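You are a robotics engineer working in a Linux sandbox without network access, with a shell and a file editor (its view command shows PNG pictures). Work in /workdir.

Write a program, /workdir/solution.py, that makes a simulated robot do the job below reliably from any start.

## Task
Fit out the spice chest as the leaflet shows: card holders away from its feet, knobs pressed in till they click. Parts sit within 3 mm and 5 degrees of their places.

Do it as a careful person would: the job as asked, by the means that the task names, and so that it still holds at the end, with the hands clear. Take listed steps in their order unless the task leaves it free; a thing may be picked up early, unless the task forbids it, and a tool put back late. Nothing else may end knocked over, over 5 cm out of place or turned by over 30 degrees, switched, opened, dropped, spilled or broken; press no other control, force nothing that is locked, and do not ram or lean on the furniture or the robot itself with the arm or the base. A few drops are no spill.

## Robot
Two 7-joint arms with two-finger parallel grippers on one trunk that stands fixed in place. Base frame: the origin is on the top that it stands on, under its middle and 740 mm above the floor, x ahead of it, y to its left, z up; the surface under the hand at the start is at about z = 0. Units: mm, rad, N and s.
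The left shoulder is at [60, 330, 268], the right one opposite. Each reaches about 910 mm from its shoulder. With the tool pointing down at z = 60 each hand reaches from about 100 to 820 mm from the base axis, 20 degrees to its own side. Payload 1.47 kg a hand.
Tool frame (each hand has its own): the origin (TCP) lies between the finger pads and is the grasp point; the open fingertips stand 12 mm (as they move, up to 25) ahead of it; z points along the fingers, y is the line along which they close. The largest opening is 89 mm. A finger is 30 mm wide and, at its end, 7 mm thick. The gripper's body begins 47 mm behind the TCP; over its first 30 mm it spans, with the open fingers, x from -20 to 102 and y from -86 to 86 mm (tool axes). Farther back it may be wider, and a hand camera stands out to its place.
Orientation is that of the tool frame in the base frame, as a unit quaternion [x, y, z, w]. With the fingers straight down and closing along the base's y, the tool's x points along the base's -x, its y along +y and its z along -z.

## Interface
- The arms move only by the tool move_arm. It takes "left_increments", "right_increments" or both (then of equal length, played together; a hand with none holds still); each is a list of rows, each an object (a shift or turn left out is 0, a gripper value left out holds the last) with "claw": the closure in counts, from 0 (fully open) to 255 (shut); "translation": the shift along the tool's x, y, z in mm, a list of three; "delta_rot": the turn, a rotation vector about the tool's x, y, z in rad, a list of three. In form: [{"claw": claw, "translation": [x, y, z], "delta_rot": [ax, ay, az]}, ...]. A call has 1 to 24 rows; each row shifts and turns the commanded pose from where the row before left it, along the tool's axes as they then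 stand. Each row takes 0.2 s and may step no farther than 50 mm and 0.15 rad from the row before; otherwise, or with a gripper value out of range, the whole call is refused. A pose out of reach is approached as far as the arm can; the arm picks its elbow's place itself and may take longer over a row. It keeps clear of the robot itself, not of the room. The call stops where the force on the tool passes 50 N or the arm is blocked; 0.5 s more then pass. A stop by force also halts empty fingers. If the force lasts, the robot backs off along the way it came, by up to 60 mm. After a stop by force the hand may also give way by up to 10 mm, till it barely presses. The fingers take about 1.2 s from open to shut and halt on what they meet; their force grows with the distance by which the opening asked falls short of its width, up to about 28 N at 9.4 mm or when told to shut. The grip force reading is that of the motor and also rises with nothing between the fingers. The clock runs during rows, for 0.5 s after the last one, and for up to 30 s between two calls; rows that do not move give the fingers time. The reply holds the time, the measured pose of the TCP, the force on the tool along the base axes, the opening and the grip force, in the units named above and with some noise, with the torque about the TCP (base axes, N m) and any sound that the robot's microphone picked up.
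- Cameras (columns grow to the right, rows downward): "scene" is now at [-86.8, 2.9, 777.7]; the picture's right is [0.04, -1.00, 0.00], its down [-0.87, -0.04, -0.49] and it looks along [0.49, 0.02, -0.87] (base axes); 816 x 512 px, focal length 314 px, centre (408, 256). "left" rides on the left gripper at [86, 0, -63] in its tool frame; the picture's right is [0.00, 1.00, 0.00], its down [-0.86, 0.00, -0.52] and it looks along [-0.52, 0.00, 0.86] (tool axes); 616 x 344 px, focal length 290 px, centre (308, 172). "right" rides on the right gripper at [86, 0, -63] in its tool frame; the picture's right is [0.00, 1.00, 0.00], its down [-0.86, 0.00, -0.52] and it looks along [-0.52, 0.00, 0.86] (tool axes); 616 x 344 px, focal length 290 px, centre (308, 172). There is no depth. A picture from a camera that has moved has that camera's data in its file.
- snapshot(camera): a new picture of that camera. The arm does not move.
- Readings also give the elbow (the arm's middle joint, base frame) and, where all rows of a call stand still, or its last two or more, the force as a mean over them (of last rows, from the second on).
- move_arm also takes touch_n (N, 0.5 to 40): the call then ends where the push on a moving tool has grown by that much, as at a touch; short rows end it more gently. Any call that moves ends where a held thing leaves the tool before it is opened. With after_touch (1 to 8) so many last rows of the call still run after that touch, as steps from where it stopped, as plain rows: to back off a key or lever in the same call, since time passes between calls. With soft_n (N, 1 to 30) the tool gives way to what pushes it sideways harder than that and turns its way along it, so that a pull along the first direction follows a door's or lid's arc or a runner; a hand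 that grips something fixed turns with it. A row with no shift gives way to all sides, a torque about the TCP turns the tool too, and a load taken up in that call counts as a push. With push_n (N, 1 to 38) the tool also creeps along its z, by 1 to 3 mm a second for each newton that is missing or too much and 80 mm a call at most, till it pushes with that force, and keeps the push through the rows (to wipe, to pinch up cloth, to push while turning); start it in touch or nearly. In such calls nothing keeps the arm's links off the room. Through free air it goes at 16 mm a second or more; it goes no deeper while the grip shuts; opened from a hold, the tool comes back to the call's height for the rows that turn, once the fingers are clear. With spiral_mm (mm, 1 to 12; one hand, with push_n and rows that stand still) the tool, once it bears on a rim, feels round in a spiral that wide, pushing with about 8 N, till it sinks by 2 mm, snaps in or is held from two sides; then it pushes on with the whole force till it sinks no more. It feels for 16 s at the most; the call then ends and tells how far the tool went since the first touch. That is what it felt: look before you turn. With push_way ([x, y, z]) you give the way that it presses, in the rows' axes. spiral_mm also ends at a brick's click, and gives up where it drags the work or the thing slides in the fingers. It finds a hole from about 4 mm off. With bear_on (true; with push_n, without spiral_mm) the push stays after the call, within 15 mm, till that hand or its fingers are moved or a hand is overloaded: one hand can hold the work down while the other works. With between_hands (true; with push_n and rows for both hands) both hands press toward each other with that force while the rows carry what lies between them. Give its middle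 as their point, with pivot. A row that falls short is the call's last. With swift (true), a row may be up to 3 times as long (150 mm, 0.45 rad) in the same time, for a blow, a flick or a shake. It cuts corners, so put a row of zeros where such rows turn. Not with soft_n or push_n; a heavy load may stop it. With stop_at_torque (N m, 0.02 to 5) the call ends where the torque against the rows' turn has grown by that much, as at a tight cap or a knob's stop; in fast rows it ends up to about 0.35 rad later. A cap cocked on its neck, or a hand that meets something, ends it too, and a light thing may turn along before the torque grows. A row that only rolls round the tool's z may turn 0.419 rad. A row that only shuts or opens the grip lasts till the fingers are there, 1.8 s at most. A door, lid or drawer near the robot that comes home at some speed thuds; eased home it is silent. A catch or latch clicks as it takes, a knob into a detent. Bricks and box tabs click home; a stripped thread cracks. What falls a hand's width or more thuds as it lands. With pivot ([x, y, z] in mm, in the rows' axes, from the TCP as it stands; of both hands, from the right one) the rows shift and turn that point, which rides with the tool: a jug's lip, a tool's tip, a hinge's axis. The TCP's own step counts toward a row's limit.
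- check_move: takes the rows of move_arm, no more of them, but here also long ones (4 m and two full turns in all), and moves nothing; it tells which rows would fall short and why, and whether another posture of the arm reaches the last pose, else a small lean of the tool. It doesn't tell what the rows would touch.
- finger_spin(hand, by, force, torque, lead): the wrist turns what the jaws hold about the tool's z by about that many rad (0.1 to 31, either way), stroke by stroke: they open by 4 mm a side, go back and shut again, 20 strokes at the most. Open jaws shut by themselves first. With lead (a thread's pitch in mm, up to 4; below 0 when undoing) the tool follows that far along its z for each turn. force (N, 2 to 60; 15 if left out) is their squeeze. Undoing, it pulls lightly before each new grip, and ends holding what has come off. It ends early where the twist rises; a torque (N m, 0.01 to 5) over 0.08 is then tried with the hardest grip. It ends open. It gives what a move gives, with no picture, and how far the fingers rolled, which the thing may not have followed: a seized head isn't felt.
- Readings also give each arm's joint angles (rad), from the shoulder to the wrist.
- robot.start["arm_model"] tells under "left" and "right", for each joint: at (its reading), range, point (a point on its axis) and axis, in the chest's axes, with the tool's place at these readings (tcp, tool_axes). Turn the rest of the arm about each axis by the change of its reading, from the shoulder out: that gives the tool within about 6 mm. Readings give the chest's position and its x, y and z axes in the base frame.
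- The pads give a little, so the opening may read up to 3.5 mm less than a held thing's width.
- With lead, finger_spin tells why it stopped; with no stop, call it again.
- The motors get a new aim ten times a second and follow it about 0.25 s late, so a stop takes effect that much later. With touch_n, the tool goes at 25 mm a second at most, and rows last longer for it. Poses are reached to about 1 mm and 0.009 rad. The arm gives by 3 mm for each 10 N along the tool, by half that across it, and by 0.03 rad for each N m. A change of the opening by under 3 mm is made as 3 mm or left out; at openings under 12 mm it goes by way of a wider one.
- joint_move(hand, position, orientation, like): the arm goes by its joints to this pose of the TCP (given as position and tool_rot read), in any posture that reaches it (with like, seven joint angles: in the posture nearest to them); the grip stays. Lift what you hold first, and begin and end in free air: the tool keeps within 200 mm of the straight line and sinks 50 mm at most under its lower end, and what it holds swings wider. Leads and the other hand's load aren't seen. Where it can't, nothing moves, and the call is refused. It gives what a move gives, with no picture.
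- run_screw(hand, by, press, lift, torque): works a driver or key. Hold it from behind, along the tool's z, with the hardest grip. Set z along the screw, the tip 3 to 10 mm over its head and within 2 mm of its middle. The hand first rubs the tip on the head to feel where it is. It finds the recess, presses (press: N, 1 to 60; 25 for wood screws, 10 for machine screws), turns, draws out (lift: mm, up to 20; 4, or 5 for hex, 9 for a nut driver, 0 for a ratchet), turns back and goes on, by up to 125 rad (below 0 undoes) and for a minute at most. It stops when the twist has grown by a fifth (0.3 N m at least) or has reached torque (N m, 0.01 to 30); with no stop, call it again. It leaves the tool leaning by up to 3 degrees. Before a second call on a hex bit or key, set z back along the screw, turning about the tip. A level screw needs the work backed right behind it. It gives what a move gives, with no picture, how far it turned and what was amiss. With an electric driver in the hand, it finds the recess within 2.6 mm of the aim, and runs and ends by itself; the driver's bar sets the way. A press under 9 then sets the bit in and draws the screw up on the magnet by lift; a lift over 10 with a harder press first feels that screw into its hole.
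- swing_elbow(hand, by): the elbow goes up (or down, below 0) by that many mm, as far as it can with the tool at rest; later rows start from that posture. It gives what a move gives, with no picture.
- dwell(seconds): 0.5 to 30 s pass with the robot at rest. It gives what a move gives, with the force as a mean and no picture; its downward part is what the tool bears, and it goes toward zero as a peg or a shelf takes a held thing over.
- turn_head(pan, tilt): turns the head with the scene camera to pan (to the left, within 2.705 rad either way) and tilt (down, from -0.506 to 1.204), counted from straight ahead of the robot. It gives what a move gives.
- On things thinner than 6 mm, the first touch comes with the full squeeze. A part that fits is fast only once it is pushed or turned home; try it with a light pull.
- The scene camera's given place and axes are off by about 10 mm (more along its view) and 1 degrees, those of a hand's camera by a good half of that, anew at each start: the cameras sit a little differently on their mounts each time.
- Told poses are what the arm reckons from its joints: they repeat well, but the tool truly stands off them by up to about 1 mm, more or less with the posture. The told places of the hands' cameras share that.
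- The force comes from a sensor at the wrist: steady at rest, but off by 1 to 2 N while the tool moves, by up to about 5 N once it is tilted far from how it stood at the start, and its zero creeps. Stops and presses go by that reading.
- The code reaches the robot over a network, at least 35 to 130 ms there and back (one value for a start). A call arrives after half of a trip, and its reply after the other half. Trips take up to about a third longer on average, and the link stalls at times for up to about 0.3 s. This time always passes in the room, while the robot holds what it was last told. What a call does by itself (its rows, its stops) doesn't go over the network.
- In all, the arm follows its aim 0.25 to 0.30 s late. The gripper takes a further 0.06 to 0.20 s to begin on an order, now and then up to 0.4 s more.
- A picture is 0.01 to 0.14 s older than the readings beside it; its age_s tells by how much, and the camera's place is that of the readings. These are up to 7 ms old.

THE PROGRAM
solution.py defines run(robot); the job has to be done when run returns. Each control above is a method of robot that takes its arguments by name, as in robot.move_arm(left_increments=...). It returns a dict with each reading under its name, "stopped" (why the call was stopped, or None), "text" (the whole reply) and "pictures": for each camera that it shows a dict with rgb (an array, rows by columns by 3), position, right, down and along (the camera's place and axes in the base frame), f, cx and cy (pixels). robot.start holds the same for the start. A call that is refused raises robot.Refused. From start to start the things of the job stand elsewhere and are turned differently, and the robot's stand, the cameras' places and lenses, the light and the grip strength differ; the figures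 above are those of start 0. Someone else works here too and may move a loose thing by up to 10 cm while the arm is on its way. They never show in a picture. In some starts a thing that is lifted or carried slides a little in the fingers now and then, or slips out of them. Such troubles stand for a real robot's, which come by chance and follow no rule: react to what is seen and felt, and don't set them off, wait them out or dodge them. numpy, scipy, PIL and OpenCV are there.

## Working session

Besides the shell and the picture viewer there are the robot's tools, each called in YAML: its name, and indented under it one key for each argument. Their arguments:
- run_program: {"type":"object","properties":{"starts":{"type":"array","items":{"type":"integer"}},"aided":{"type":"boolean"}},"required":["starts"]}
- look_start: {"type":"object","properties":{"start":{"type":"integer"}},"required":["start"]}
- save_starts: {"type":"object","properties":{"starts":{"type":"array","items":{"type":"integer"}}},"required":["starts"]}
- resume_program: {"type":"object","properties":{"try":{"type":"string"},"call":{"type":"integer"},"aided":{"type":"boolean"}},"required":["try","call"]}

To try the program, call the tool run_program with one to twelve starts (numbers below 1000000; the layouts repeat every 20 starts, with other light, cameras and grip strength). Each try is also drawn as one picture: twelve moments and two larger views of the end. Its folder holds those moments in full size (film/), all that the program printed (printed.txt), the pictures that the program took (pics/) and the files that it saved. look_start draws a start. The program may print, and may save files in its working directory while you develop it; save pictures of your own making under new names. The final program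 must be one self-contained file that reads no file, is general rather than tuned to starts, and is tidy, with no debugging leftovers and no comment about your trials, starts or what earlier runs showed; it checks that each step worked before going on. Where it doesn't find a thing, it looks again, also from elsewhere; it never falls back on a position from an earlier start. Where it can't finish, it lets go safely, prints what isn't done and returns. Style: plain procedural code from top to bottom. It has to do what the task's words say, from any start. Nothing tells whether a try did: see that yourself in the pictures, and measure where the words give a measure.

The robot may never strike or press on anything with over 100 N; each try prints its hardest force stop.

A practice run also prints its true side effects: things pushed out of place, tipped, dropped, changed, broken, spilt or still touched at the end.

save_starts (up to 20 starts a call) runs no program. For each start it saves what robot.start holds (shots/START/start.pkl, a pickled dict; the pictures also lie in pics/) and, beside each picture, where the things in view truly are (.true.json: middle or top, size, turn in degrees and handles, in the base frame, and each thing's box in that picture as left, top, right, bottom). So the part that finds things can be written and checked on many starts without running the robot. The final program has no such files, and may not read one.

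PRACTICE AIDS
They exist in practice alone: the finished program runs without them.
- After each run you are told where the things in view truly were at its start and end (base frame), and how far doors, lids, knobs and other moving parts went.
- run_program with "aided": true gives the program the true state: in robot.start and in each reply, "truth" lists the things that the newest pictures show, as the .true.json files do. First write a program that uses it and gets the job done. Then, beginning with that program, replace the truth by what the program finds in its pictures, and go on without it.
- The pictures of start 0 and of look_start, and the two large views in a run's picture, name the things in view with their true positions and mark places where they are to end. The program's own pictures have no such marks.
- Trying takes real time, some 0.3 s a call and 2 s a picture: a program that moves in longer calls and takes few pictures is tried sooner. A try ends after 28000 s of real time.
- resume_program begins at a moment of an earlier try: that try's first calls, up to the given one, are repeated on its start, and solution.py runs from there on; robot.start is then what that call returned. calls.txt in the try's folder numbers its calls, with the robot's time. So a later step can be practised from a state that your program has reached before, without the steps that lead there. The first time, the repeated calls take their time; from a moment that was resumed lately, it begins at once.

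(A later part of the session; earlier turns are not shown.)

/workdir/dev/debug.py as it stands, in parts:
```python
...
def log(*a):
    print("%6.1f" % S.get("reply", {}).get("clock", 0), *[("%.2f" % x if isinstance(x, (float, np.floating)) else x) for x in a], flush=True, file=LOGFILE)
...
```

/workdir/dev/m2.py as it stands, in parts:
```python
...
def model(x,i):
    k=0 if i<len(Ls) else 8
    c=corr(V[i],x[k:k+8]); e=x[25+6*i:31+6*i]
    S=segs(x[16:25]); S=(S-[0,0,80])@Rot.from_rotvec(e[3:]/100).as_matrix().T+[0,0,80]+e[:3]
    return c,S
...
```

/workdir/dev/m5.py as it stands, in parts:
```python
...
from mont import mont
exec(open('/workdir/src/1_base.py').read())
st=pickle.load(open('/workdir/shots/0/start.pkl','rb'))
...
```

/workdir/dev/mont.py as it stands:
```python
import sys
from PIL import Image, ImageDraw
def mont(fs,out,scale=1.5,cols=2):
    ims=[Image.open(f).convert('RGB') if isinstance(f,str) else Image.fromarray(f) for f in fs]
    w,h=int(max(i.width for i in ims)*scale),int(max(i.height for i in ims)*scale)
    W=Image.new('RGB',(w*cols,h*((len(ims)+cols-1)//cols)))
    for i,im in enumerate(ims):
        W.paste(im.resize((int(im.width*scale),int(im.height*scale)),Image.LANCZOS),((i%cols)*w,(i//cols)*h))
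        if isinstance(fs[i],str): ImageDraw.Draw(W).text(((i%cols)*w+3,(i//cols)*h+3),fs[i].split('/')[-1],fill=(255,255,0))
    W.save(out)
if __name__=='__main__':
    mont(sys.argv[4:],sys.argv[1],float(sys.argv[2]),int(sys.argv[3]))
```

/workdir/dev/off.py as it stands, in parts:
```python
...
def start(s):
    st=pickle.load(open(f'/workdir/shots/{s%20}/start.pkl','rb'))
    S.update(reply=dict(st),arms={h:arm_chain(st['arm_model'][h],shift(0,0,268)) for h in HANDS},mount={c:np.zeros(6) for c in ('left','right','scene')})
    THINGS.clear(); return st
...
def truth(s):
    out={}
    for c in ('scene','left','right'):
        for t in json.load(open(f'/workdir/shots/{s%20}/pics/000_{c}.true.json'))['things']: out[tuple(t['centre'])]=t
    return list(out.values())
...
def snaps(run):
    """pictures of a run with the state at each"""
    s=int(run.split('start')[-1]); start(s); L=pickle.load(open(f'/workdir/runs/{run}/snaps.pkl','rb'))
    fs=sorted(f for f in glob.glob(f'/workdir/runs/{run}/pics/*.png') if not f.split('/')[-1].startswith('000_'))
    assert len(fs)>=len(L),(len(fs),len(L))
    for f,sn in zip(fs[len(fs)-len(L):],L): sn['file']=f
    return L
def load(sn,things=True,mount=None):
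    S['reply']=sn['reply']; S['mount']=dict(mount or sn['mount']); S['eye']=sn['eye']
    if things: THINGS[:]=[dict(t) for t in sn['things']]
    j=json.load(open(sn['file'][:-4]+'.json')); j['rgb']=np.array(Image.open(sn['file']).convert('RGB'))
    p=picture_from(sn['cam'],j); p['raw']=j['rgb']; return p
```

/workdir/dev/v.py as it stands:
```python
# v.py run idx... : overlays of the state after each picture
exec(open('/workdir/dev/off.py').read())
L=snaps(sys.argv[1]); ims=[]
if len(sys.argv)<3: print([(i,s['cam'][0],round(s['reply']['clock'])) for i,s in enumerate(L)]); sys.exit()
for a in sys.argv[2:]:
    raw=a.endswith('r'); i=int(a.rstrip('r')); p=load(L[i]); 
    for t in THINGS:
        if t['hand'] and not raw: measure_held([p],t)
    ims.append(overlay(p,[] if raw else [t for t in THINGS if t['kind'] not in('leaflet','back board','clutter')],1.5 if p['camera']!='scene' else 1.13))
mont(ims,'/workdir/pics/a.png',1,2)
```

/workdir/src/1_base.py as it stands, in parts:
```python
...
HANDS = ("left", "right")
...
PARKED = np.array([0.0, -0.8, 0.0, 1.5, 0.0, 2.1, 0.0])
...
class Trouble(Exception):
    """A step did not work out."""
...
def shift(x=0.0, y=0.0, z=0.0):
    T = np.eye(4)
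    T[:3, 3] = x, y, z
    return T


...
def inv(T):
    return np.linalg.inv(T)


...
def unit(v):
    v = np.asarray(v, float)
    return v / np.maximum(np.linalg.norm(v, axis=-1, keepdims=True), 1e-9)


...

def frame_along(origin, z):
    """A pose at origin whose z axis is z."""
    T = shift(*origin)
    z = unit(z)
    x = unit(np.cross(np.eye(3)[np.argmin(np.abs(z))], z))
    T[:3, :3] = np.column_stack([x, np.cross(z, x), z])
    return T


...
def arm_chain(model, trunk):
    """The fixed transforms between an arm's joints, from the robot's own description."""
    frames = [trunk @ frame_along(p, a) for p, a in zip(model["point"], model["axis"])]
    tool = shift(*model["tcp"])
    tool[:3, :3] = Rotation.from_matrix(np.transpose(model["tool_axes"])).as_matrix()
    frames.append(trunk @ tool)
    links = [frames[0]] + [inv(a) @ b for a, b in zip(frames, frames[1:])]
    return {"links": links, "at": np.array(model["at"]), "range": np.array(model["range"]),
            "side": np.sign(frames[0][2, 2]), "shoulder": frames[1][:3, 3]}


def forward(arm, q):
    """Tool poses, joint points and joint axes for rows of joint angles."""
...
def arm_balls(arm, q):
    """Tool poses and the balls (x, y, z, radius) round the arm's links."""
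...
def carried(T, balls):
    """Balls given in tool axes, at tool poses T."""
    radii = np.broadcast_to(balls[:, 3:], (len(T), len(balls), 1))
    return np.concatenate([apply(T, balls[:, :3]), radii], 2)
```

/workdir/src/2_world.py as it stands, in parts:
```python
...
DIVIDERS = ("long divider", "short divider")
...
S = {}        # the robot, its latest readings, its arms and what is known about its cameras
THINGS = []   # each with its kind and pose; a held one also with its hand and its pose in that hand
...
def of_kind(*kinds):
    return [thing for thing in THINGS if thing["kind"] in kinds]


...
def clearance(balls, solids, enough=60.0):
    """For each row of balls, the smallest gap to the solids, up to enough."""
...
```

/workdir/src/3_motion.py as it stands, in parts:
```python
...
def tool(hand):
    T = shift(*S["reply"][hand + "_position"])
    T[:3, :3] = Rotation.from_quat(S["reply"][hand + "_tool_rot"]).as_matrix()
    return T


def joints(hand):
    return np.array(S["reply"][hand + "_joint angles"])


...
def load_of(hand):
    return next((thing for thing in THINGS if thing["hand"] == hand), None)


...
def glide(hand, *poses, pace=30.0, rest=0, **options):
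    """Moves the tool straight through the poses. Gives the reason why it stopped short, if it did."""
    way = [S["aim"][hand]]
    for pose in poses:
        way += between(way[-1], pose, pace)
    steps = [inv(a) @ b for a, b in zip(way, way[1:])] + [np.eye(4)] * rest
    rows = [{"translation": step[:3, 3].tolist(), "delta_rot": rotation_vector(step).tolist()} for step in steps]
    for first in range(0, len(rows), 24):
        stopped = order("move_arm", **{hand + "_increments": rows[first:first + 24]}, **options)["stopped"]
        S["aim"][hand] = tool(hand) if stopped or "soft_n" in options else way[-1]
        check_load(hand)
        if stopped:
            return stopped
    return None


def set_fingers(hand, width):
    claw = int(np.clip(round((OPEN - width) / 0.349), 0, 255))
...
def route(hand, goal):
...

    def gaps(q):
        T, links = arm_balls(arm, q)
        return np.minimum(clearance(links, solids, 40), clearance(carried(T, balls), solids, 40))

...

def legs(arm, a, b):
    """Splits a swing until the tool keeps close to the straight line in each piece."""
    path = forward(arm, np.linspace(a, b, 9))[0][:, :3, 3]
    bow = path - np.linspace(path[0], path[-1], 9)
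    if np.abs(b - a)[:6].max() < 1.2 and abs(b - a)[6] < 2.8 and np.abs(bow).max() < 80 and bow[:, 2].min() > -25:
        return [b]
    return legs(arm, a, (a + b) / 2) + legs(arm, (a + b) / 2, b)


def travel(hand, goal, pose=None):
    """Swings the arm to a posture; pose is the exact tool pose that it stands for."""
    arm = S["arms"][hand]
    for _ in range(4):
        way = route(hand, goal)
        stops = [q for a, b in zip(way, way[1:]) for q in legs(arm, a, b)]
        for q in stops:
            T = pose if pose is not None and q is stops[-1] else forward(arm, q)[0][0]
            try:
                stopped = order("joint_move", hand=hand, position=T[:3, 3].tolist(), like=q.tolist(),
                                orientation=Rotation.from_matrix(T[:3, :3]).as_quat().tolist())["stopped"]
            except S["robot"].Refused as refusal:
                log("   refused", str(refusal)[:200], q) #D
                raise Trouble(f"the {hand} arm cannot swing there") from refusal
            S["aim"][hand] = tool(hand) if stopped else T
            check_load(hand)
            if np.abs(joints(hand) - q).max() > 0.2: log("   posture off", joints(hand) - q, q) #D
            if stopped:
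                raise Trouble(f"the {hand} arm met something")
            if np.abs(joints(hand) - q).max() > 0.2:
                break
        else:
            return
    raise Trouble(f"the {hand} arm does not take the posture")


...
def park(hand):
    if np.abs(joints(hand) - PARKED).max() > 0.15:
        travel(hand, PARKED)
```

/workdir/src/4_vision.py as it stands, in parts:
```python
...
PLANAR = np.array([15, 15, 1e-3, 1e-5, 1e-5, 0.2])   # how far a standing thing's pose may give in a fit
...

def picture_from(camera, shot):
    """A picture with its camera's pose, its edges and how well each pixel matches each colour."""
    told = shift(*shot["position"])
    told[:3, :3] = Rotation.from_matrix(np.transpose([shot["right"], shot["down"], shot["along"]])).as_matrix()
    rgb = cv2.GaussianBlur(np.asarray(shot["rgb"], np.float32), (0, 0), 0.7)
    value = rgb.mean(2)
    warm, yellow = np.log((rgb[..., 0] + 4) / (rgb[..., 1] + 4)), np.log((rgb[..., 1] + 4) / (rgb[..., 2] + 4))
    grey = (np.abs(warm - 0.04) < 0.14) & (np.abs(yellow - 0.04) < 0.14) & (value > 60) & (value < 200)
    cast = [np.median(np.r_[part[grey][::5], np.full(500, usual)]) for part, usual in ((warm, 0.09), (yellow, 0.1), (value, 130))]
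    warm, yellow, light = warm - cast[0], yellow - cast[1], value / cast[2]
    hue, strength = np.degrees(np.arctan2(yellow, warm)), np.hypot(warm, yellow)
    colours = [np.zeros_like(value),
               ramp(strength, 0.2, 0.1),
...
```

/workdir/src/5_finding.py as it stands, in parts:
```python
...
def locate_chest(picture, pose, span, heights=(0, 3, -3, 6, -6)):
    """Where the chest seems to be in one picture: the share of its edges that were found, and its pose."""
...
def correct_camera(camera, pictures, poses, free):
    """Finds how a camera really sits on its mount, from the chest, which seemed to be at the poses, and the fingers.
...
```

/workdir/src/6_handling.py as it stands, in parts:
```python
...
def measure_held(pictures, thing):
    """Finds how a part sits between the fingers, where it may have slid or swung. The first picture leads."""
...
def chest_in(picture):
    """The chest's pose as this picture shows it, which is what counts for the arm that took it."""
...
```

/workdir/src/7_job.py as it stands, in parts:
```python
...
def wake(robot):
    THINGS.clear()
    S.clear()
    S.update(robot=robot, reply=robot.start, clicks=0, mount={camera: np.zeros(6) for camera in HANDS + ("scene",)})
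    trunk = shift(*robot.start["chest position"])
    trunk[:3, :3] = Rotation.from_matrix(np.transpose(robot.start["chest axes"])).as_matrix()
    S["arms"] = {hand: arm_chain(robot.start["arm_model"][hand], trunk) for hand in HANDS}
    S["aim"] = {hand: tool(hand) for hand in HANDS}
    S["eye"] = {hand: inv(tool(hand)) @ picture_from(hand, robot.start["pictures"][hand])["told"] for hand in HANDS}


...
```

```bash
cd /workdir && python3 - <<'EOF'
import re
p='src/4_vision.py'; s=open(p).read()
s=s.replace('''def picture_from(camera, shot):
    """A picture with its camera's pose, its edges and how well each pixel matches each colour."""
    told = shift(*shot["position"])
    told[:3, :3] = Rotation.from_matrix(np.transpose([shot["right"], shot["down"], shot["along"]])).as_matrix()
''','''def camera_pose(shot):
    return frame_of(shot["position"], [shot["right"], shot["down"], shot["along"]])


def picture_from(camera, shot):
    """A picture with its camera's pose, its edges and how well each pixel matches each colour."""
    told = tool(camera) @ S["eye"][camera] if camera in HANDS else camera_pose(shot)
''')
open(p,'w').write(s)
p='src/1_base.py'; s=open(p).read()
s=s.replace('''def frame_along(origin, z):
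    """A pose at origin whose z axis is z."""
    T = shift(*origin)
    z = unit(z)
    x = unit(np.cross(np.eye(3)[np.argmin(np.abs(z))], z))
    T[:3, :3] = np.column_stack([x, np.cross(z, x), z])
    return T
''','''def frame_of(origin, axes):
    T = shift(*origin)
    T[:3, :3] = Rotation.from_matrix(np.transpose(axes)).as_matrix()
    return T


def frame_along(origin, z):
    """A pose at origin whose z axis is z."""
    x = unit(np.cross(np.eye(3)[np.argmin(np.abs(z))], z))
    return frame_of(origin, [x, np.cross(unit(z), x), unit(z)])
''')
s=s.replace('''    tool = shift(*model["tcp"])
    tool[:3, :3] = Rotation.from_matrix(np.transpose(model["tool_axes"])).as_matrix()
    frames.append(trunk @ tool)
''','''    frames.append(trunk @ frame_of(model["tcp"], model["tool_axes"]))
''')
open(p,'w').write(s)
p='src/7_job.py'; s=open(p).read()
s=s.replace('''    trunk = shift(*robot.start["chest position"])
    trunk[:3, :3] = Rotation.from_matrix(np.transpose(robot.start["chest axes"])).as_matrix()
''','''    trunk = frame_of(robot.start["chest position"], robot.start["chest axes"])
''')
s=s.replace('''picture_from(hand, robot.start["pictures"][hand])["told"] for''','''camera_pose(robot.start["pictures"][hand]) for''')
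open(p,'w').write(s)
EOF
cat > dev/r4.py <<'EOF'
exec(open('/workdir/dev/off.py').read())
_log=log
for run in sys.argv[1:]:
    L=snaps(run); mount={c:np.zeros(6) for c in ('left','right','scene')}; chest=None
    for k,rng in enumerate((range(1,5),range(5,9))):
        ps=[load(L[i],mount=mount) for i in rng]; hand=ps[0]['camera']
        THINGS[:]=[dict(t) for t in L[12]['things'] if t['kind']=='chest']
        if chest is not None: THINGS[0]['pose']=chest
        poses=[locate_chest(p,THINGS[0]['pose'],30)[1] for p in ps]
        correct_camera(hand,ps,poses,PLANAR if k==0 else PLANAR/25); mount[hand]=S['mount'][hand]; chest=THINGS[0]['pose']
        print('   old',L[12]['mount'][hand]*[1,1,1,100,100,100])
    for sn in L:
        th=[t for t in sn['things'] if t['hand']==sn['cam']]
        if th and th[0]['kind'] not in DIVIDERS:
            p=load(sn,mount=mount); of_kind('chest')[0]['pose']=chest; t=load_of(sn['cam']); t['held']=inv(t['grip']['pose']); 
            c=chest_in(p); measure_held([p],t)
EOF
python3 dev/r4.py 022_start6 022_start1
```

```text
  27.4 camera left [ 2.67 -0.68  1.79  1.07 -0.4  -0.72] chest [ 0.63 -0.37  0.   -0.    0.    0.06] share 0.92
   old [ 2.45 -0.47  1.7   1.29 -0.23 -0.76]
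  49.8 camera right [ 7.57  1.51 -1.01 -0.8   0.39  0.23] chest [-0.2   0.57 -0.   -0.   -0.   -0.08] share 0.82
   old [ 8.    1.63 -0.99 -0.68  0.05  0.3 ]
 382.6    chest 0.89 [1.09 0.76 0.4 ] [ 0.1  -0.    0.13]
 382.6    held deep drawer 0.64 0.93 [2.05 0.03 2.54] [-0.   -2.68  0.03]
 411.2    chest 0.89 [1.16 0.71 0.32] [0.13 0.04 0.12]
 411.2    held deep drawer 0.67 0.94 [2.05 0.05 2.55] [ 0.01 -2.66  0.05]
 440.9    chest 0.90 [1.09 0.31 0.33] [0.08 0.02 0.07]
 440.9    held deep drawer 0.67 0.96 [2.04 0.03 2.55] [-0.02 -2.67  0.04]
 474.9    chest 0.00 [-0.  0.  0.] [-0.  0.  0.]
 474.9    held deep drawer 0.77 0.90 [ 2.05 -0.12  2.62] [ 0.11 -2.65  0.03]
 532.2    chest 0.86 [1.08 0.71 0.52] [ 0.05 -0.02  0.12]
 532.2    held deep drawer 0.65 0.95 [ 1.78  0.04 -0.2 ] [-0.01  0.09  0.06]
 593.6    chest 0.91 [0.57 0.03 0.09] [0.09 0.06 0.33]
 593.6    held deep drawer 0.70 0.88 [-0.65  0.09  3.35] [ 0.15  0.95 -0.05]
 646.4    chest 0.00 [-0.  0.  0.] [-0.  0.  0.]
 646.4    held deep drawer 0.92 0.91 [ 9.49  0.48 -1.36] [-0.27 -0.22  0.22]
 692.5    chest 0.83 [ 0.94 -0.52 -0.07] [ 0.07 -0.02  0.16]
 692.5    held deep drawer 0.64 0.82 [ 0.28 -0.09  0.53] [ 0.14 -0.16 -0.02]
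 745.4    chest 0.82 [ 1.04 -0.03 -0.09] [-0.08  0.08  0.12]
 745.4    held shallow drawer 0.69 0.97 [ 2.    0.07 -1.04] [0.12 0.29 0.04]
 795.5    chest 0.87 [ 2.16 -0.42  0.17] [ 0.03 -0.15  0.27]
 795.5    held shallow drawer 0.78 0.91 [ 0.42 -0.06  0.53] [ 0.2   0.46 -0.15]
 868.7    chest 0.71 [ 0.01 -0.15  0.09] [-0.02  0.14  0.31]
 868.7    held shallow drawer 0.67 0.90 [ 1.    0.04 -0.11] [-0.03  0.44 -0.09]
 986.2    chest 0.81 [1.91 0.39 0.36] [0.08 0.02 0.1 ]
 986.2    held knob 0.68 0.84 [ 2.26 -0.01  0.41] [ 0.   -0.85 -0.  ]
1056.3    chest 0.80 [0.18 0.16 0.05] [-0.04  0.05  0.21]
1056.3    held knob 0.77 0.83 [-0.61  0.04 -1.22] [-0.    1.58  0.  ]
1155.8    chest 0.76 [1.4  0.45 0.23] [0.1  0.06 0.12]
1155.8    held knob 0.75 0.83 [-0.    0.15  0.26] [-0.1  -0.28  0.08]
1207.5    chest 0.84 [ 1.7  -0.01  0.2 ] [0.11 0.02 0.27]
1207.5    held knob 0.80 0.91 [ 0.56 -0.14 -0.84] [0.03 0.78 0.  ]
1287.8    chest 0.78 [0.93 0.25 0.13] [ 0.11 -0.05  0.25]
1287.8    held knob 0.80 0.84 [ 1.25  0.41 -0.3 ] [-0.12  1.25  0.09]
1413.9    chest 0.91 [ 1.08 -0.37 -0.17] [-0.   -0.06  0.23]
1413.9    held knob 0.75 0.76 [ 0.92  0.32 -0.55] [-0.06  1.23  0.06]
  29.6 camera left [ 4.81  4.35  5.68  0.2  -0.55  0.15] chest [0.28 0.39 0.   0.   0.   0.07] share 0.89
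   old [ 4.95  4.5   5.66  0.35 -0.67  0.17]
  50.1 camera right [-7.59  0.32  3.78 -0.1   1.72 -1.35] chest [-0.09 -0.07 -0.    0.    0.   -0.1 ] share 0.89
   old [-7.51  0.47  3.7   0.07  1.67 -1.33]
 273.6    chest 0.90 [-0.09 -0.17  0.63] [ 0.1  -0.02 -0.01]
 273.6    held deep drawer 0.66 0.90 [ 0.52  0.07 -0.27] [0.01 0.34 0.08]
 325.9    chest 0.90 [0.02 0.33 0.81] [ 0.09 -0.02  0.07]
 325.9    held deep drawer 0.65 0.94 [-0.29  0.04  0.41] [0.   0.24 0.05]
 381.9    chest 0.73 [-0.26  0.23  0.44] [0.08 0.04 0.07]
 381.9    held deep drawer 0.68 0.87 [ 0.67 -0.06 -0.09] [0.14 0.3  0.08]
 461.5    chest 0.85 [-1.51  0.56 -0.97] [-0.08 -0.    0.02]
 461.5    held shallow drawer 0.84 0.94 [-0.38  0.05  0.17] [-0.03  0.43  0.02]
 508.6    chest 0.89 [-0.41  0.31 -0.07] [-0.02 -0.    0.04]
 508.6    held shallow drawer 0.81 0.99 [ 0.55 -0.07 -0.22] [0.13 0.19 0.01]
 552.4    chest 0.81 [-0.08  0.86  0.7 ] [ 0.17 -0.02  0.01]
 552.4    held shallow drawer 0.68 0.95 [ 0.99  0.06 -0.53] [0.08 0.27 0.01]
 611.0    chest 0.00 [ 0.  0. -0.] [ 0. -0.  0.]
 611.0    held shallow drawer 0.71 0.95 [ 0.07  0.02 -0.06] [0.05 0.25 0.05]
 650.3    chest 0.86 [-0.47 -0.2   0.9 ] [-0.04  0.    0.04]
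 650.3    held shallow drawer 0.68 0.97 [0.05 0.02 0.01] [-0.05  0.52 -0.04]
 701.1    chest 0.85 [-0.55  0.02  0.26] [-0.05  0.01  0.01]
 701.1    held shallow drawer 0.65 0.89 [-0.19  0.03 -0.12] [-0.2  0.6  0. ]
 790.2    chest 0.68 [-0.26 -0.2   0.74] [-0.24  0.06 -0.06]
 790.2    held knob 0.75 0.96 [ 0.94  0.07 -0.07] [ 0.01  1.67 -0.  ]
 901.0    chest 0.82 [-1.24  0.09  0.14] [-0.12 -0.   -0.08]
 901.0    held knob 0.61 0.85 [ 0.72 -0.13 -1.5 ] [ 0.06  0.96 -0.04]
```

```bash
cd /workdir && python3 -c "
exec(open('/workdir/dev/off.py').read())
for t in truth(0): print({k:v for k,v in t.items() if k!='box'})
" | cut -c1-220; cat runs/022_start0/printed.txt; grep -n "PLAN\|TROUBLE\|DONE\|STOP\|gone\|HEARD" runs/022_start0/log.txt | cut -c1-150; tail -5 runs/022_start0/calls.txt; awk '{print $4}' runs/022_start0/calls.txt | sort | uniq -c
```

```text
{'name': 'long divider', 'centre': [714.0, 297.0, 43.0], 'size': [180.0, 6.0, 74.0], 'yaw': -135.0, 'tilt': 0, 'foot_top_z': [6.0, 81.0]}
{'name': 'short divider', 'centre': [622.0, 389.0, 43.0], 'size': [120.0, 6.0, 74.0], 'yaw': -135.0, 'tilt': 0, 'foot_top_z': [6.0, 81.0]}
{'name': 'short divider', 'centre': [668.0, 343.0, 43.0], 'size': [120.0, 6.0, 74.0], 'yaw': -135.0, 'tilt': 0, 'foot_top_z': [6.0, 81.0]}
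{'name': 'deep drawer', 'centre': [295.0, 290.0, 37.0], 'size': [53.0, 61.0, 75.0], 'yaw': -136.0, 'tilt': 0, 'foot_top_z': [0.0, 75.0]}
{'name': 'deep drawer', 'centre': [195.0, 184.0, 37.0], 'size': [53.0, 61.0, 75.0], 'yaw': -120.0, 'tilt': 0, 'foot_top_z': [0.0, 75.0]}
{'name': 'deep drawer', 'centre': [129.0, 52.0, 37.0], 'size': [53.0, 61.0, 75.0], 'yaw': -106.0, 'tilt': 0, 'foot_top_z': [0.0, 75.0]}
{'name': 'shallow drawer', 'centre': [310.0, -199.0, 37.0], 'size': [53.0, 45.0, 75.0], 'yaw': -149.0, 'tilt': 0, 'foot_top_z': [0.0, 75.0]}
{'name': 'shallow drawer', 'centre': [294.0, 68.0, 37.0], 'size': [53.0, 45.0, 75.0], 'yaw': 0.0, 'tilt': 0, 'foot_top_z': [0.0, 75.0]}
{'name': 'shallow drawer', 'centre': [433.0, -13.0, 37.0], 'size': [53.0, 45.0, 75.0], 'yaw': 65.0, 'tilt': 0, 'foot_top_z': [0.0, 75.0]}
{'name': 'turned knob', 'centre': [541.0, 90.0, 8.0], 'size': [19.0, 19.0, 30.0], 'yaw': 148.0, 'tilt': 76, 'foot_top_z': [-7.0, 23.0]}
{'name': 'turned knob', 'centre': [356.0, -253.0, 8.0], 'size': [19.0, 19.0, 30.0], 'yaw': -22.0, 'tilt': 76, 'foot_top_z': [-7.0, 23.0]}
{'name': 'turned knob', 'centre': [180.0, -125.0, 8.0], 'size': [19.0, 19.0, 30.0], 'yaw': 42.0, 'tilt': 76, 'foot_top_z': [-7.0, 23.0]}
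{'name': 'turned knob', 'centre': [465.0, 59.0, 8.0], 'size': [19.0, 19.0, 30.0], 'yaw': 165.0, 'tilt': 76, 'foot_top_z': [-7.0, 23.0]}
{'name': 'turned knob', 'centre': [423.0, -172.0, 8.0], 'size': [19.0, 19.0, 30.0], 'yaw': -123.0, 'tilt': 76, 'foot_top_z': [-7.0, 23.0]}
{'name': 'turned knob', 'centre': [380.0, 33.0, 8.0], 'size': [19.0, 19.0, 30.0], 'yaw': 55.0, 'tilt': 76, 'foot_top_z': [-7.0, 23.0]}
{'name': 'spice chest', 'centre': [451.0, 185.0, 42.0], 'size': [210.0, 156.0, 84.0], 'yaw': -135.0, 'tilt': 0, 'foot_top_z': [0.0, 84.0]}
Trying again: the deep drawer is no longer where it was.
Trying again: the knob slipped out of the fingers.
Trying again: the knob is no longer where it was.
The chest is fitted out.
30:  76.3 PLAN long divider left True 0.44 [715.16 294.61  80.  ] -> [458.98 177.84  80.  ] lean 0 width 6.00
42: 134.4 DONE long divider
43: 139.7 PLAN short divider left True 0.44 [623.31 387.14  80.  ] -> [474.65 204.64  80.  ] lean 0 width 6.00
55: 192.0 DONE short divider
56: 196.2 PLAN short divider left True 0.44 [669.44 340.88  80.  ] -> [432.05 162.39  80.  ] lean 0 width 6.00
68: 250.9 DONE short divider
70: 260.2 PLAN deep drawer left True 1.70 [195.75 183.92  74.  ] -> [477.63 244.23  80.  ] lean 15 width 53.00
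72: 273.1 TROUBLE the deep drawer is no longer where it was
73: 279.8    gone deep drawer 0.19 1.00 [195.75 183.92  74.  ]
80: 298.2 PLAN deep drawer left True 1.40 [296.01 289.84  74.  ] -> [477.63 244.23  80.  ] lean 0 width 53.00
91: 345.0 DONE deep drawer
94: 371.2 PLAN deep drawer right True 0.72 [129.29  51.81  74.  ] -> [435.04 201.97  80.  ] lean 0 width 53.00
105: 418.5 DONE deep drawer
107: 430.0 PLAN deep drawer right True 1.62 [176.16 243.18  74.  ] -> [392.44 159.72  80.  ] lean 15 width 53.00
118: 471.6 DONE deep drawer
120: 481.6 PLAN shallow drawer left True 0.44 [ 310.17 -200.01   74.  ] -> [519.89 201.63  80.  ] lean 0 width 53.00
131: 529.3 DONE shallow drawer
133: 537.4 PLAN shallow drawer right True 0.44 [432.99 -13.78  74.  ] -> [477.29 159.38  80.  ] lean 0 width 53.00
144: 582.4 DONE shallow drawer
146: 591.5 PLAN shallow drawer left True 0.44 [294.61  68.19  74.  ] -> [434.7  117.12  80.  ] lean 0 width 53.00
157: 640.8 DONE shallow drawer
179: 666.5 PLAN knob right True 1.08 [ 356.66 -261.25    6.85] -> [432.22 204.81  80.  ] lean 38 width 19.00
193: 714.7    HEARD snap
195: 719.5 DONE knob
196: 724.7    gone knob 0.53 1.00 [1079.16  266.97    6.85]
198: 730.7 PLAN knob left False 4.52 [ 178.39 -118.74    6.85] -> [188.24  -6.79   6.85] lean 0 width 19.00
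204: 771.6 PLAN knob left True 1.08 [189.43  -6.95   6.85] -> [474.48 162.22  80.  ] lean 38 width 19.00
217: 817.3    HEARD snap
219: 820.5 DONE knob
220: 824.6    gone knob 0.55 0.76 [651.78 404.15  12.85]
222: 829.8 PLAN knob left True 1.08 [387.62  33.38   6.85] -> [474.82 247.07  80.  ] lean 38 width 19.00
235: 875.2    HEARD snap
237: 878.5 DONE knob
239: 888.7 PLAN knob left False 4.52 [ 416.41 -172.65    6.85] -> [238.24  -6.79   6.85] lean 0 width 19.00
245: 936.4 PLAN knob left True 1.08 [240.45  -6.48   6.85] -> [517.07 204.47  80.  ] lean 38 width 19.00
262: 994.5    HEARD snap
264: 998.0 DONE knob
266:1008.8 PLAN knob left True 1.08 [535.04  87.82   6.85] -> [389.62 162.56  80.  ] lean 38 width 19.00
270:1031.8    STOP: stopped in row 4 (left hand): the held thing left the tool; the commanded pose is now the measured one
271:1031.8 TROUBLE the knob slipped out of the fingers
294:1069.7 PLAN knob left True 1.13 [554.3   93.66   6.85] -> [389.62 162.56  80.  ] lean 38 width 19.00
307:1116.5    HEARD snap
309:1119.8 DONE knob
310:1123.8    gone knob 0.53 0.81 [639.41 411.4   12.85]
314:1152.3 PLAN knob left False 5.81 [463.51  64.7    6.85] -> [238.24  -6.79   6.85] lean 0 width 19.00
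316:1167.4 TROUBLE the knob is no longer where it was
320:1206.0 PLAN knob left False 5.79 [462.96  64.45   6.85] -> [238.24  -6.79   6.85] lean 0 width 19.00
326:1247.3 PLAN knob left True 1.08 [239.51  -7.69   6.85] -> [431.88 119.96  80.  ] lean 38 width 19.00
339:1291.8    HEARD snap
341:1295.2 DONE knob
768 1291.8 s move_arm
769 1293.0 s move_arm
770 1295.2 s move_arm
771 1297.0 s joint_move
772 1298.8 s joint_move
    242 joint_move
    395 move_arm
    112 snapshot
     23 turn_head
```

```bash
cd /workdir && sed -n 266,320p runs/022_start0/log.txt | cut -c1-150; python3 dev/v.py 022_start0 | tr -d ' ' | fold -w 200 | tail -3
```

```text
1008.8 PLAN knob left True 1.08 [535.04  87.82   6.85] -> [389.62 162.56  80.  ] lean 38 width 19.00
1022.4    before grip knob 0.83 1.00 [-0.65 -1.1  -0.03] 1.05
1028.1    table at -3.14 [-1.2  0.   2.3]
1030.3    gripped 18.40 [-1.06  0.16  0.29]
1031.8    STOP: stopped in row 4 (left hand): the held thing left the tool; the commanded pose is now the measured one
1031.8 TROUBLE the knob slipped out of the fingers
1041.1    part? knob 0.59 [1065.   267.5   10. ] (array([1088.73,  272.36,    6.85]), array([-0.97,  0.  ,  0.24]))
1041.1    part? knob 0.55 [1047.5  282.5   10. ] (array([1045.85,  279.97,    6.85]), array([-0.97,  0.  ,  0.24]))
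1041.1    part? knob 0.57 [1012.5  317.5   10. ] (array([1014.22,  324.2 ,    6.85]), array([-0.97,  0.  ,  0.24]))
1041.1    part? knob 0.88 [565.   97.5  10. ] (array([573.23,  95.87,   6.85]), array([-0.97, -0.  ,  0.24]))
1041.1    part? knob 0.48 [690.  347.5  10. ] (array([685.16, 356.55,   6.85]), array([-0.97, -0.  ,  0.24]))
1041.1    part? knob 0.52 [625. 290.  10.] (array([628.29, 302.38,   6.85]), array([-0.97,  0.  ,  0.24]))
1041.1    part? knob 0.58 [637.5 402.5  10. ] (array([639.41, 411.4 ,  12.85]), array([-0.97,  0.  ,  0.24]))
1041.1    part? knob 0.51 [610.  332.5  10. ] (array([601.14, 348.76,  12.85]), array([-0.97,  0.  ,  0.24]))
1041.1    part? knob 0.48 [665.  392.5  10. ] (array([634.14, 412.98,  12.85]), array([-0.97, -0.  ,  0.24]))
1041.1    part? knob 0.51 [662.5 255.   10. ] (array([669.79, 258.16,  12.85]), array([-0.97,  0.  ,  0.24]))
1041.1    part? knob 0.50 [675. 240.  10.] (array([669.77, 257.64,  12.85]), array([-0.97,  0.  ,  0.24]))
1041.1    part? knob 0.57 [735.  302.5  10. ] (array([743.22, 311.06,  12.85]), array([-0.97,  0.  ,  0.24]))
1041.1    part? knob 0.39 [1022.5  382.5   10. ] (array([1022.28,  384.53,    6.85]), array([-0.97, -0.  ,  0.24]))
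1041.1    part? knob 0.47 [575.  342.5  10. ] (array([574.64, 358.36,   6.85]), array([-0.97, -0.  ,  0.24]))
1041.1    part? knob 0.50 [712.5 345.   10. ] (array([684.75, 366.42,  12.85]), array([-0.97, -0.  ,  0.24]))
1041.1    part? knob 0.42 [382.82 -77.33  32.  ] (array([412.14, -78.33,   6.85]), array([-0.97,  0.  ,  0.24]))
1041.1    part? knob 0.42 [ 412.48 -107.07   32.  ] (array([ 438.77, -105.26,    6.85]), array([-0.97, -0.  ,  0.24]))
1041.1    part? knob 0.40 [ 353.08 -106.99   32.  ] (array([ 370.2 , -118.56,    6.85]), array([-0.97,  0.  ,  0.24]))
1041.1    part? knob 0.42 [ 382.74 -136.73   32.  ] (array([ 407.89, -140.79,    6.85]), array([-0.97, -0.  ,  0.24]))
1041.1    part? knob 0.40 [ 323.34 -136.65   32.  ] (array([ 339.41, -146.15,    6.85]), array([-0.97,  0.  ,  0.24]))
1063.3 inspect knob -> knob 0.80 0.81 [553.84  93.45   6.85] [-0.97 -0.    0.24] 18
1069.7 inspect knob -> knob 0.84 0.84 [554.3   93.66   6.85] [-0.97  0.    0.24] 20
1069.7 PLAN knob left True 1.13 [554.3   93.66   6.85] -> [389.62 162.56  80.  ] lean 38 width 19.00
1083.1    before grip knob 0.86 1.00 [-0.85 -0.73 -0.14] 0.84
1089.0    table at -3.22 [-0.7  0.2  1.2]
1091.3    gripped 18.40 [-0.8   0.13  0.47]
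1099.9    chest 0.71 [ 1.55  0.8  -0.25] [-0.16  0.07 -0.14]
1099.9    held knob 0.72 0.84 [-1.15  0.86 -0.68] [-0.08  0.28  0.06]
1104.0    peck 0 at -1.46 [-0.8  0.3  0.7] False
1104.0    seated [-0.8  0.3  0.7] 18.40 short 3.43
1109.1    in place? knob 0.82 0.92 [-0.66 -1.89  1.  ]
1113.1    touch 0.02 True
1114.0    press [ 0.78 -0.56 -0.08] [-0.26  0.27  4.19]
1114.8    press [ 1.68 -0.86 -0.38] [-1.76  1.77  9.99]
1115.6    press [ 1.88 -0.76 -0.58] [-2.06  0.97 12.99]
1116.5    HEARD snap
1116.5    press [ 1.28 -0.06 -1.78] [-3.16  0.97 15.89]
1119.8 DONE knob
1123.8    gone knob 0.53 0.81 [639.41 411.4   12.85]
1128.6 inspect knob -> knob 0.70 0.68 [463.51  64.7    6.85] [-0.97 -0.    0.24] -64
1140.9 inspect knob -> knob 0.70 0.68 [463.51  64.7    6.85] [-0.97 -0.    0.24] -64
1152.3 inspect knob -> knob 0.76 0.89 [463.51  64.7    6.85] [-0.97 -0.    0.24] -64
1152.3 PLAN knob left False 5.81 [463.51  64.7    6.85] -> [238.24  -6.79   6.85] lean 0 width 19.00
1167.4    before grip knob 0.40 0.00 [-15.36 -15.36   0.  ] 6.00
1167.4 TROUBLE the knob is no longer where it was
1181.3 inspect knob -> knob 0.50 0.48 [745.51 304.76   6.85] [-0.97 -0.    0.24] 65
1194.3 inspect knob -> knob 0.77 0.72 [462.96  64.45   6.85] [-0.97  0.    0.24] -63
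1206.0 inspect knob -> knob 0.82 0.81 [462.96  64.45   6.85] [-0.97  0.    0.24] -63
1206.0 PLAN knob left False 5.79 [462.96  64.45   6.85] -> [238.24  -6.79   6.85] lean 0 width 19.00
7),(79,'l',868),(80,'s',884),(81,'r',889),(82,'l',903),(83,'s',931),(84,'r',936),(85,'l',950),(86,'l',967),(87,'l',986),(88,'s',1003),(89,'r',1009),(90,'l',1022),(91,'s',1041),(92,'r',1063),(93,'r',10
70),(94,'l',1083),(95,'l',1100),(96,'l',1109),(97,'s',1124),(98,'r',1129),(99,'l',1141),(100,'r',1152),(101,'l',1167),(102,'s',1176),(103,'l',1181),(104,'r',1194),(105,'l',1206),(106,'l',1214),(107,'s
',1242),(108,'r',1247),(109,'l',1261),(110,'l',1274),(111,'l',1284)]
```

```bash
cd /workdir && python3 - <<'EOF'
p='src/3_motion.py'; s=open(p).read()
a=s.index('    def gaps(q):'); b=s.index('def legs(')
s=s[:a]+'''    def bodies(q):
        T, links = arm_balls(arm, q)
        return links, carried(T, balls)

    def fitting(q, margin):
        """Which postures keep the margin. Near an end of the way that has less, it is enough to draw off."""
        good = np.ones(len(q), bool)
        for body, end, room in zip(bodies(q), ends, rooms):
            moved = np.linalg.norm(body[:, None, :, :3] - end[..., :3], axis=3)
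            body[..., 3] += np.minimum((room[:, None] + 0.1 * moved).min(1), margin)
            good &= clearance(body, solids, 1) > 0
        return good

    def free(a, b):
        q = np.linspace(a, b, int(np.abs((b - a) * [1, 1, 1, 1, 0.5, 0.5, 0.3]).max() / 0.03) + 4)
        return fitting(q[2::7], margin).all() and fitting(q, margin).all()

    ends = bodies(np.array([start, goal]))
    rooms = [clearance(end, solids, 23) - 3 for end in ends]
    chance = np.random.default_rng(0)
    for margin, spread in ((30, 0.25), (30, 0.5), (30, 0.9), (15, 0.3), (15, 0.7)):
        if free(start, goal):
            return [start, goal]
        vias = start + (goal - start) * chance.random((300, 1)) + chance.normal(0, spread, (300, 7)) * [1, 1, 1, 1, .5, .5, .3]
        vias = vias[((vias > arm["range"][:, 0] + 0.15) & (vias < arm["range"][:, 1] - 0.15)).all(1)]
        vias = vias[(vias[:, 3] > 0.8) & (vias[:, 3] < 2.7) & (forward(arm, vias)[0][:, 2, 2] < -0.3) & fitting(vias, margin + 5)]
        vias = vias[np.argsort(np.linalg.norm(vias - start, axis=1) + np.linalg.norm(vias - goal, axis=1))][:40]
        outward = []
        for via in (via for via in vias if free(start, via)):
            outward.append(via)
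            if free(via, goal):
                return [start, via, goal]
        for first, second in itertools.product(outward[:8], [via for via in vias if outward and free(via, goal)][:8]):
            if free(first, second):
                return [start, first, second, goal]
    raise Trouble("no free way for the arm")


'''+s[b:]
s=s.replace('''            if np.abs(joints(hand) - q).max() > 0.2: log("   posture off", joints(hand) - q, q) #D
            if stopped:
                raise Trouble(f"the {hand} arm met something")
            if np.abs(joints(hand) - q).max() > 0.2:
                break
''','''            if stopped:
                raise Trouble(f"the {hand} arm met something")
            if not in_posture(hand, q):
                log("   posture off", joints(hand) - q, q) #D
                break
''')
s=s.replace('''def travel(hand, goal, pose=None):''','''def in_posture(hand, q):
    """Whether every link of the arm is about where these joint angles put it."""
    wanted, found = arm_balls(S["arms"][hand], [q, joints(hand)])[1]
    return np.linalg.norm(wanted - found, axis=1).max() < 30 and abs(joints(hand) - q)[4:].max() < 0.5


def travel(hand, goal, pose=None):''')
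s=s.replace('''    if np.abs(joints(hand) - PARKED).max() > 0.15:''','''    if not in_posture(hand, PARKED):''')
open(p,'w').write(s)
EOF
cat dev/t6.py
```

```text
exec(open('/workdir/dev/off.py').read())
def world(s,filled=False):
    st=start(s); tr=truth(s)
    ld=[t for t in tr if 'long' in t['name']][0]
    C=shift(*ld['centre'][:2])@turn('z',ld['yaw'])@shift(265,-107)
    new_thing('chest',C); new_thing('rack',C@shift(-265,42)); new_thing('block',C@shift(275.9,157.7)); 
    lf=[t for t in tr if 'leaflet' in t['name']]
    new_thing('leaflet',shift(*lf[0]['centre'][:2])@turn('z',lf[0]['yaw'])@shift(0,-80)@turn('x',62) if lf else C@shift(-39,210)@turn('x',62))
    new_thing('back board',C@shift(0,420)); new_thing('clutter',C@shift(580,332))
    if filled:
        for k in DRAWERS:
            for x in COLUMNS: new_thing(k,C@shift(x,ROWS[k],80))['done']=True
    else:
        new_thing('long divider',C@shift(-265,107,80)); new_thing('short divider',C@shift(-265,42,80)); new_thing('short divider',C@shift(-265,-23,80))
    for t in tr:
        if 'drawer' in t['name'] and not filled: new_thing(t['name'],shift(*t['centre'][:2],74)@turn('z',t['yaw']))
        if 'knob' in t['name']:
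            new_thing('knob',shift(*t['centre'][:2],18) if t['tilt']==0 else lying(t['centre'],t['yaw']))['c']=t['centre']
    p=picture_from('scene',st['pictures']['scene']); p['colours'][...,1]=1; S['bench']=p
    return C
def lying(c,yaw): return shift(*c[:2])@turn('z',yaw)@shift(7)@resting('knob',turn('y',76))
if __name__=='__main__':
  for s in map(int,sys.argv[1:]):
    C=world(s,True); t0=time.time(); G=grips_of('knob'); out=[]
    for th in of_kind('knob'):
        P=th['pose']; poses=[P] if P[2,2]>.9 else [lying(th['c'],y) for y in range(0,360,15)]
        c=np.min([grip_costs(h,th,poses,G).min(1) for h in HANDS],0)
        if not np.isfinite(c).all(): out.append('C(%d,%d) B(%d,%d) '%(*apply(inv(C),th['c'])[:2],*th['c'][:2])+''.join('.' if np.isfinite(x) else 'X' for x in c))
    print(s,round(heading(C)),len(of_kind('knob')),sum(t['pose'][2,2]>.9 for t in of_kind('knob')),*out,sep='  ',flush=True)
```

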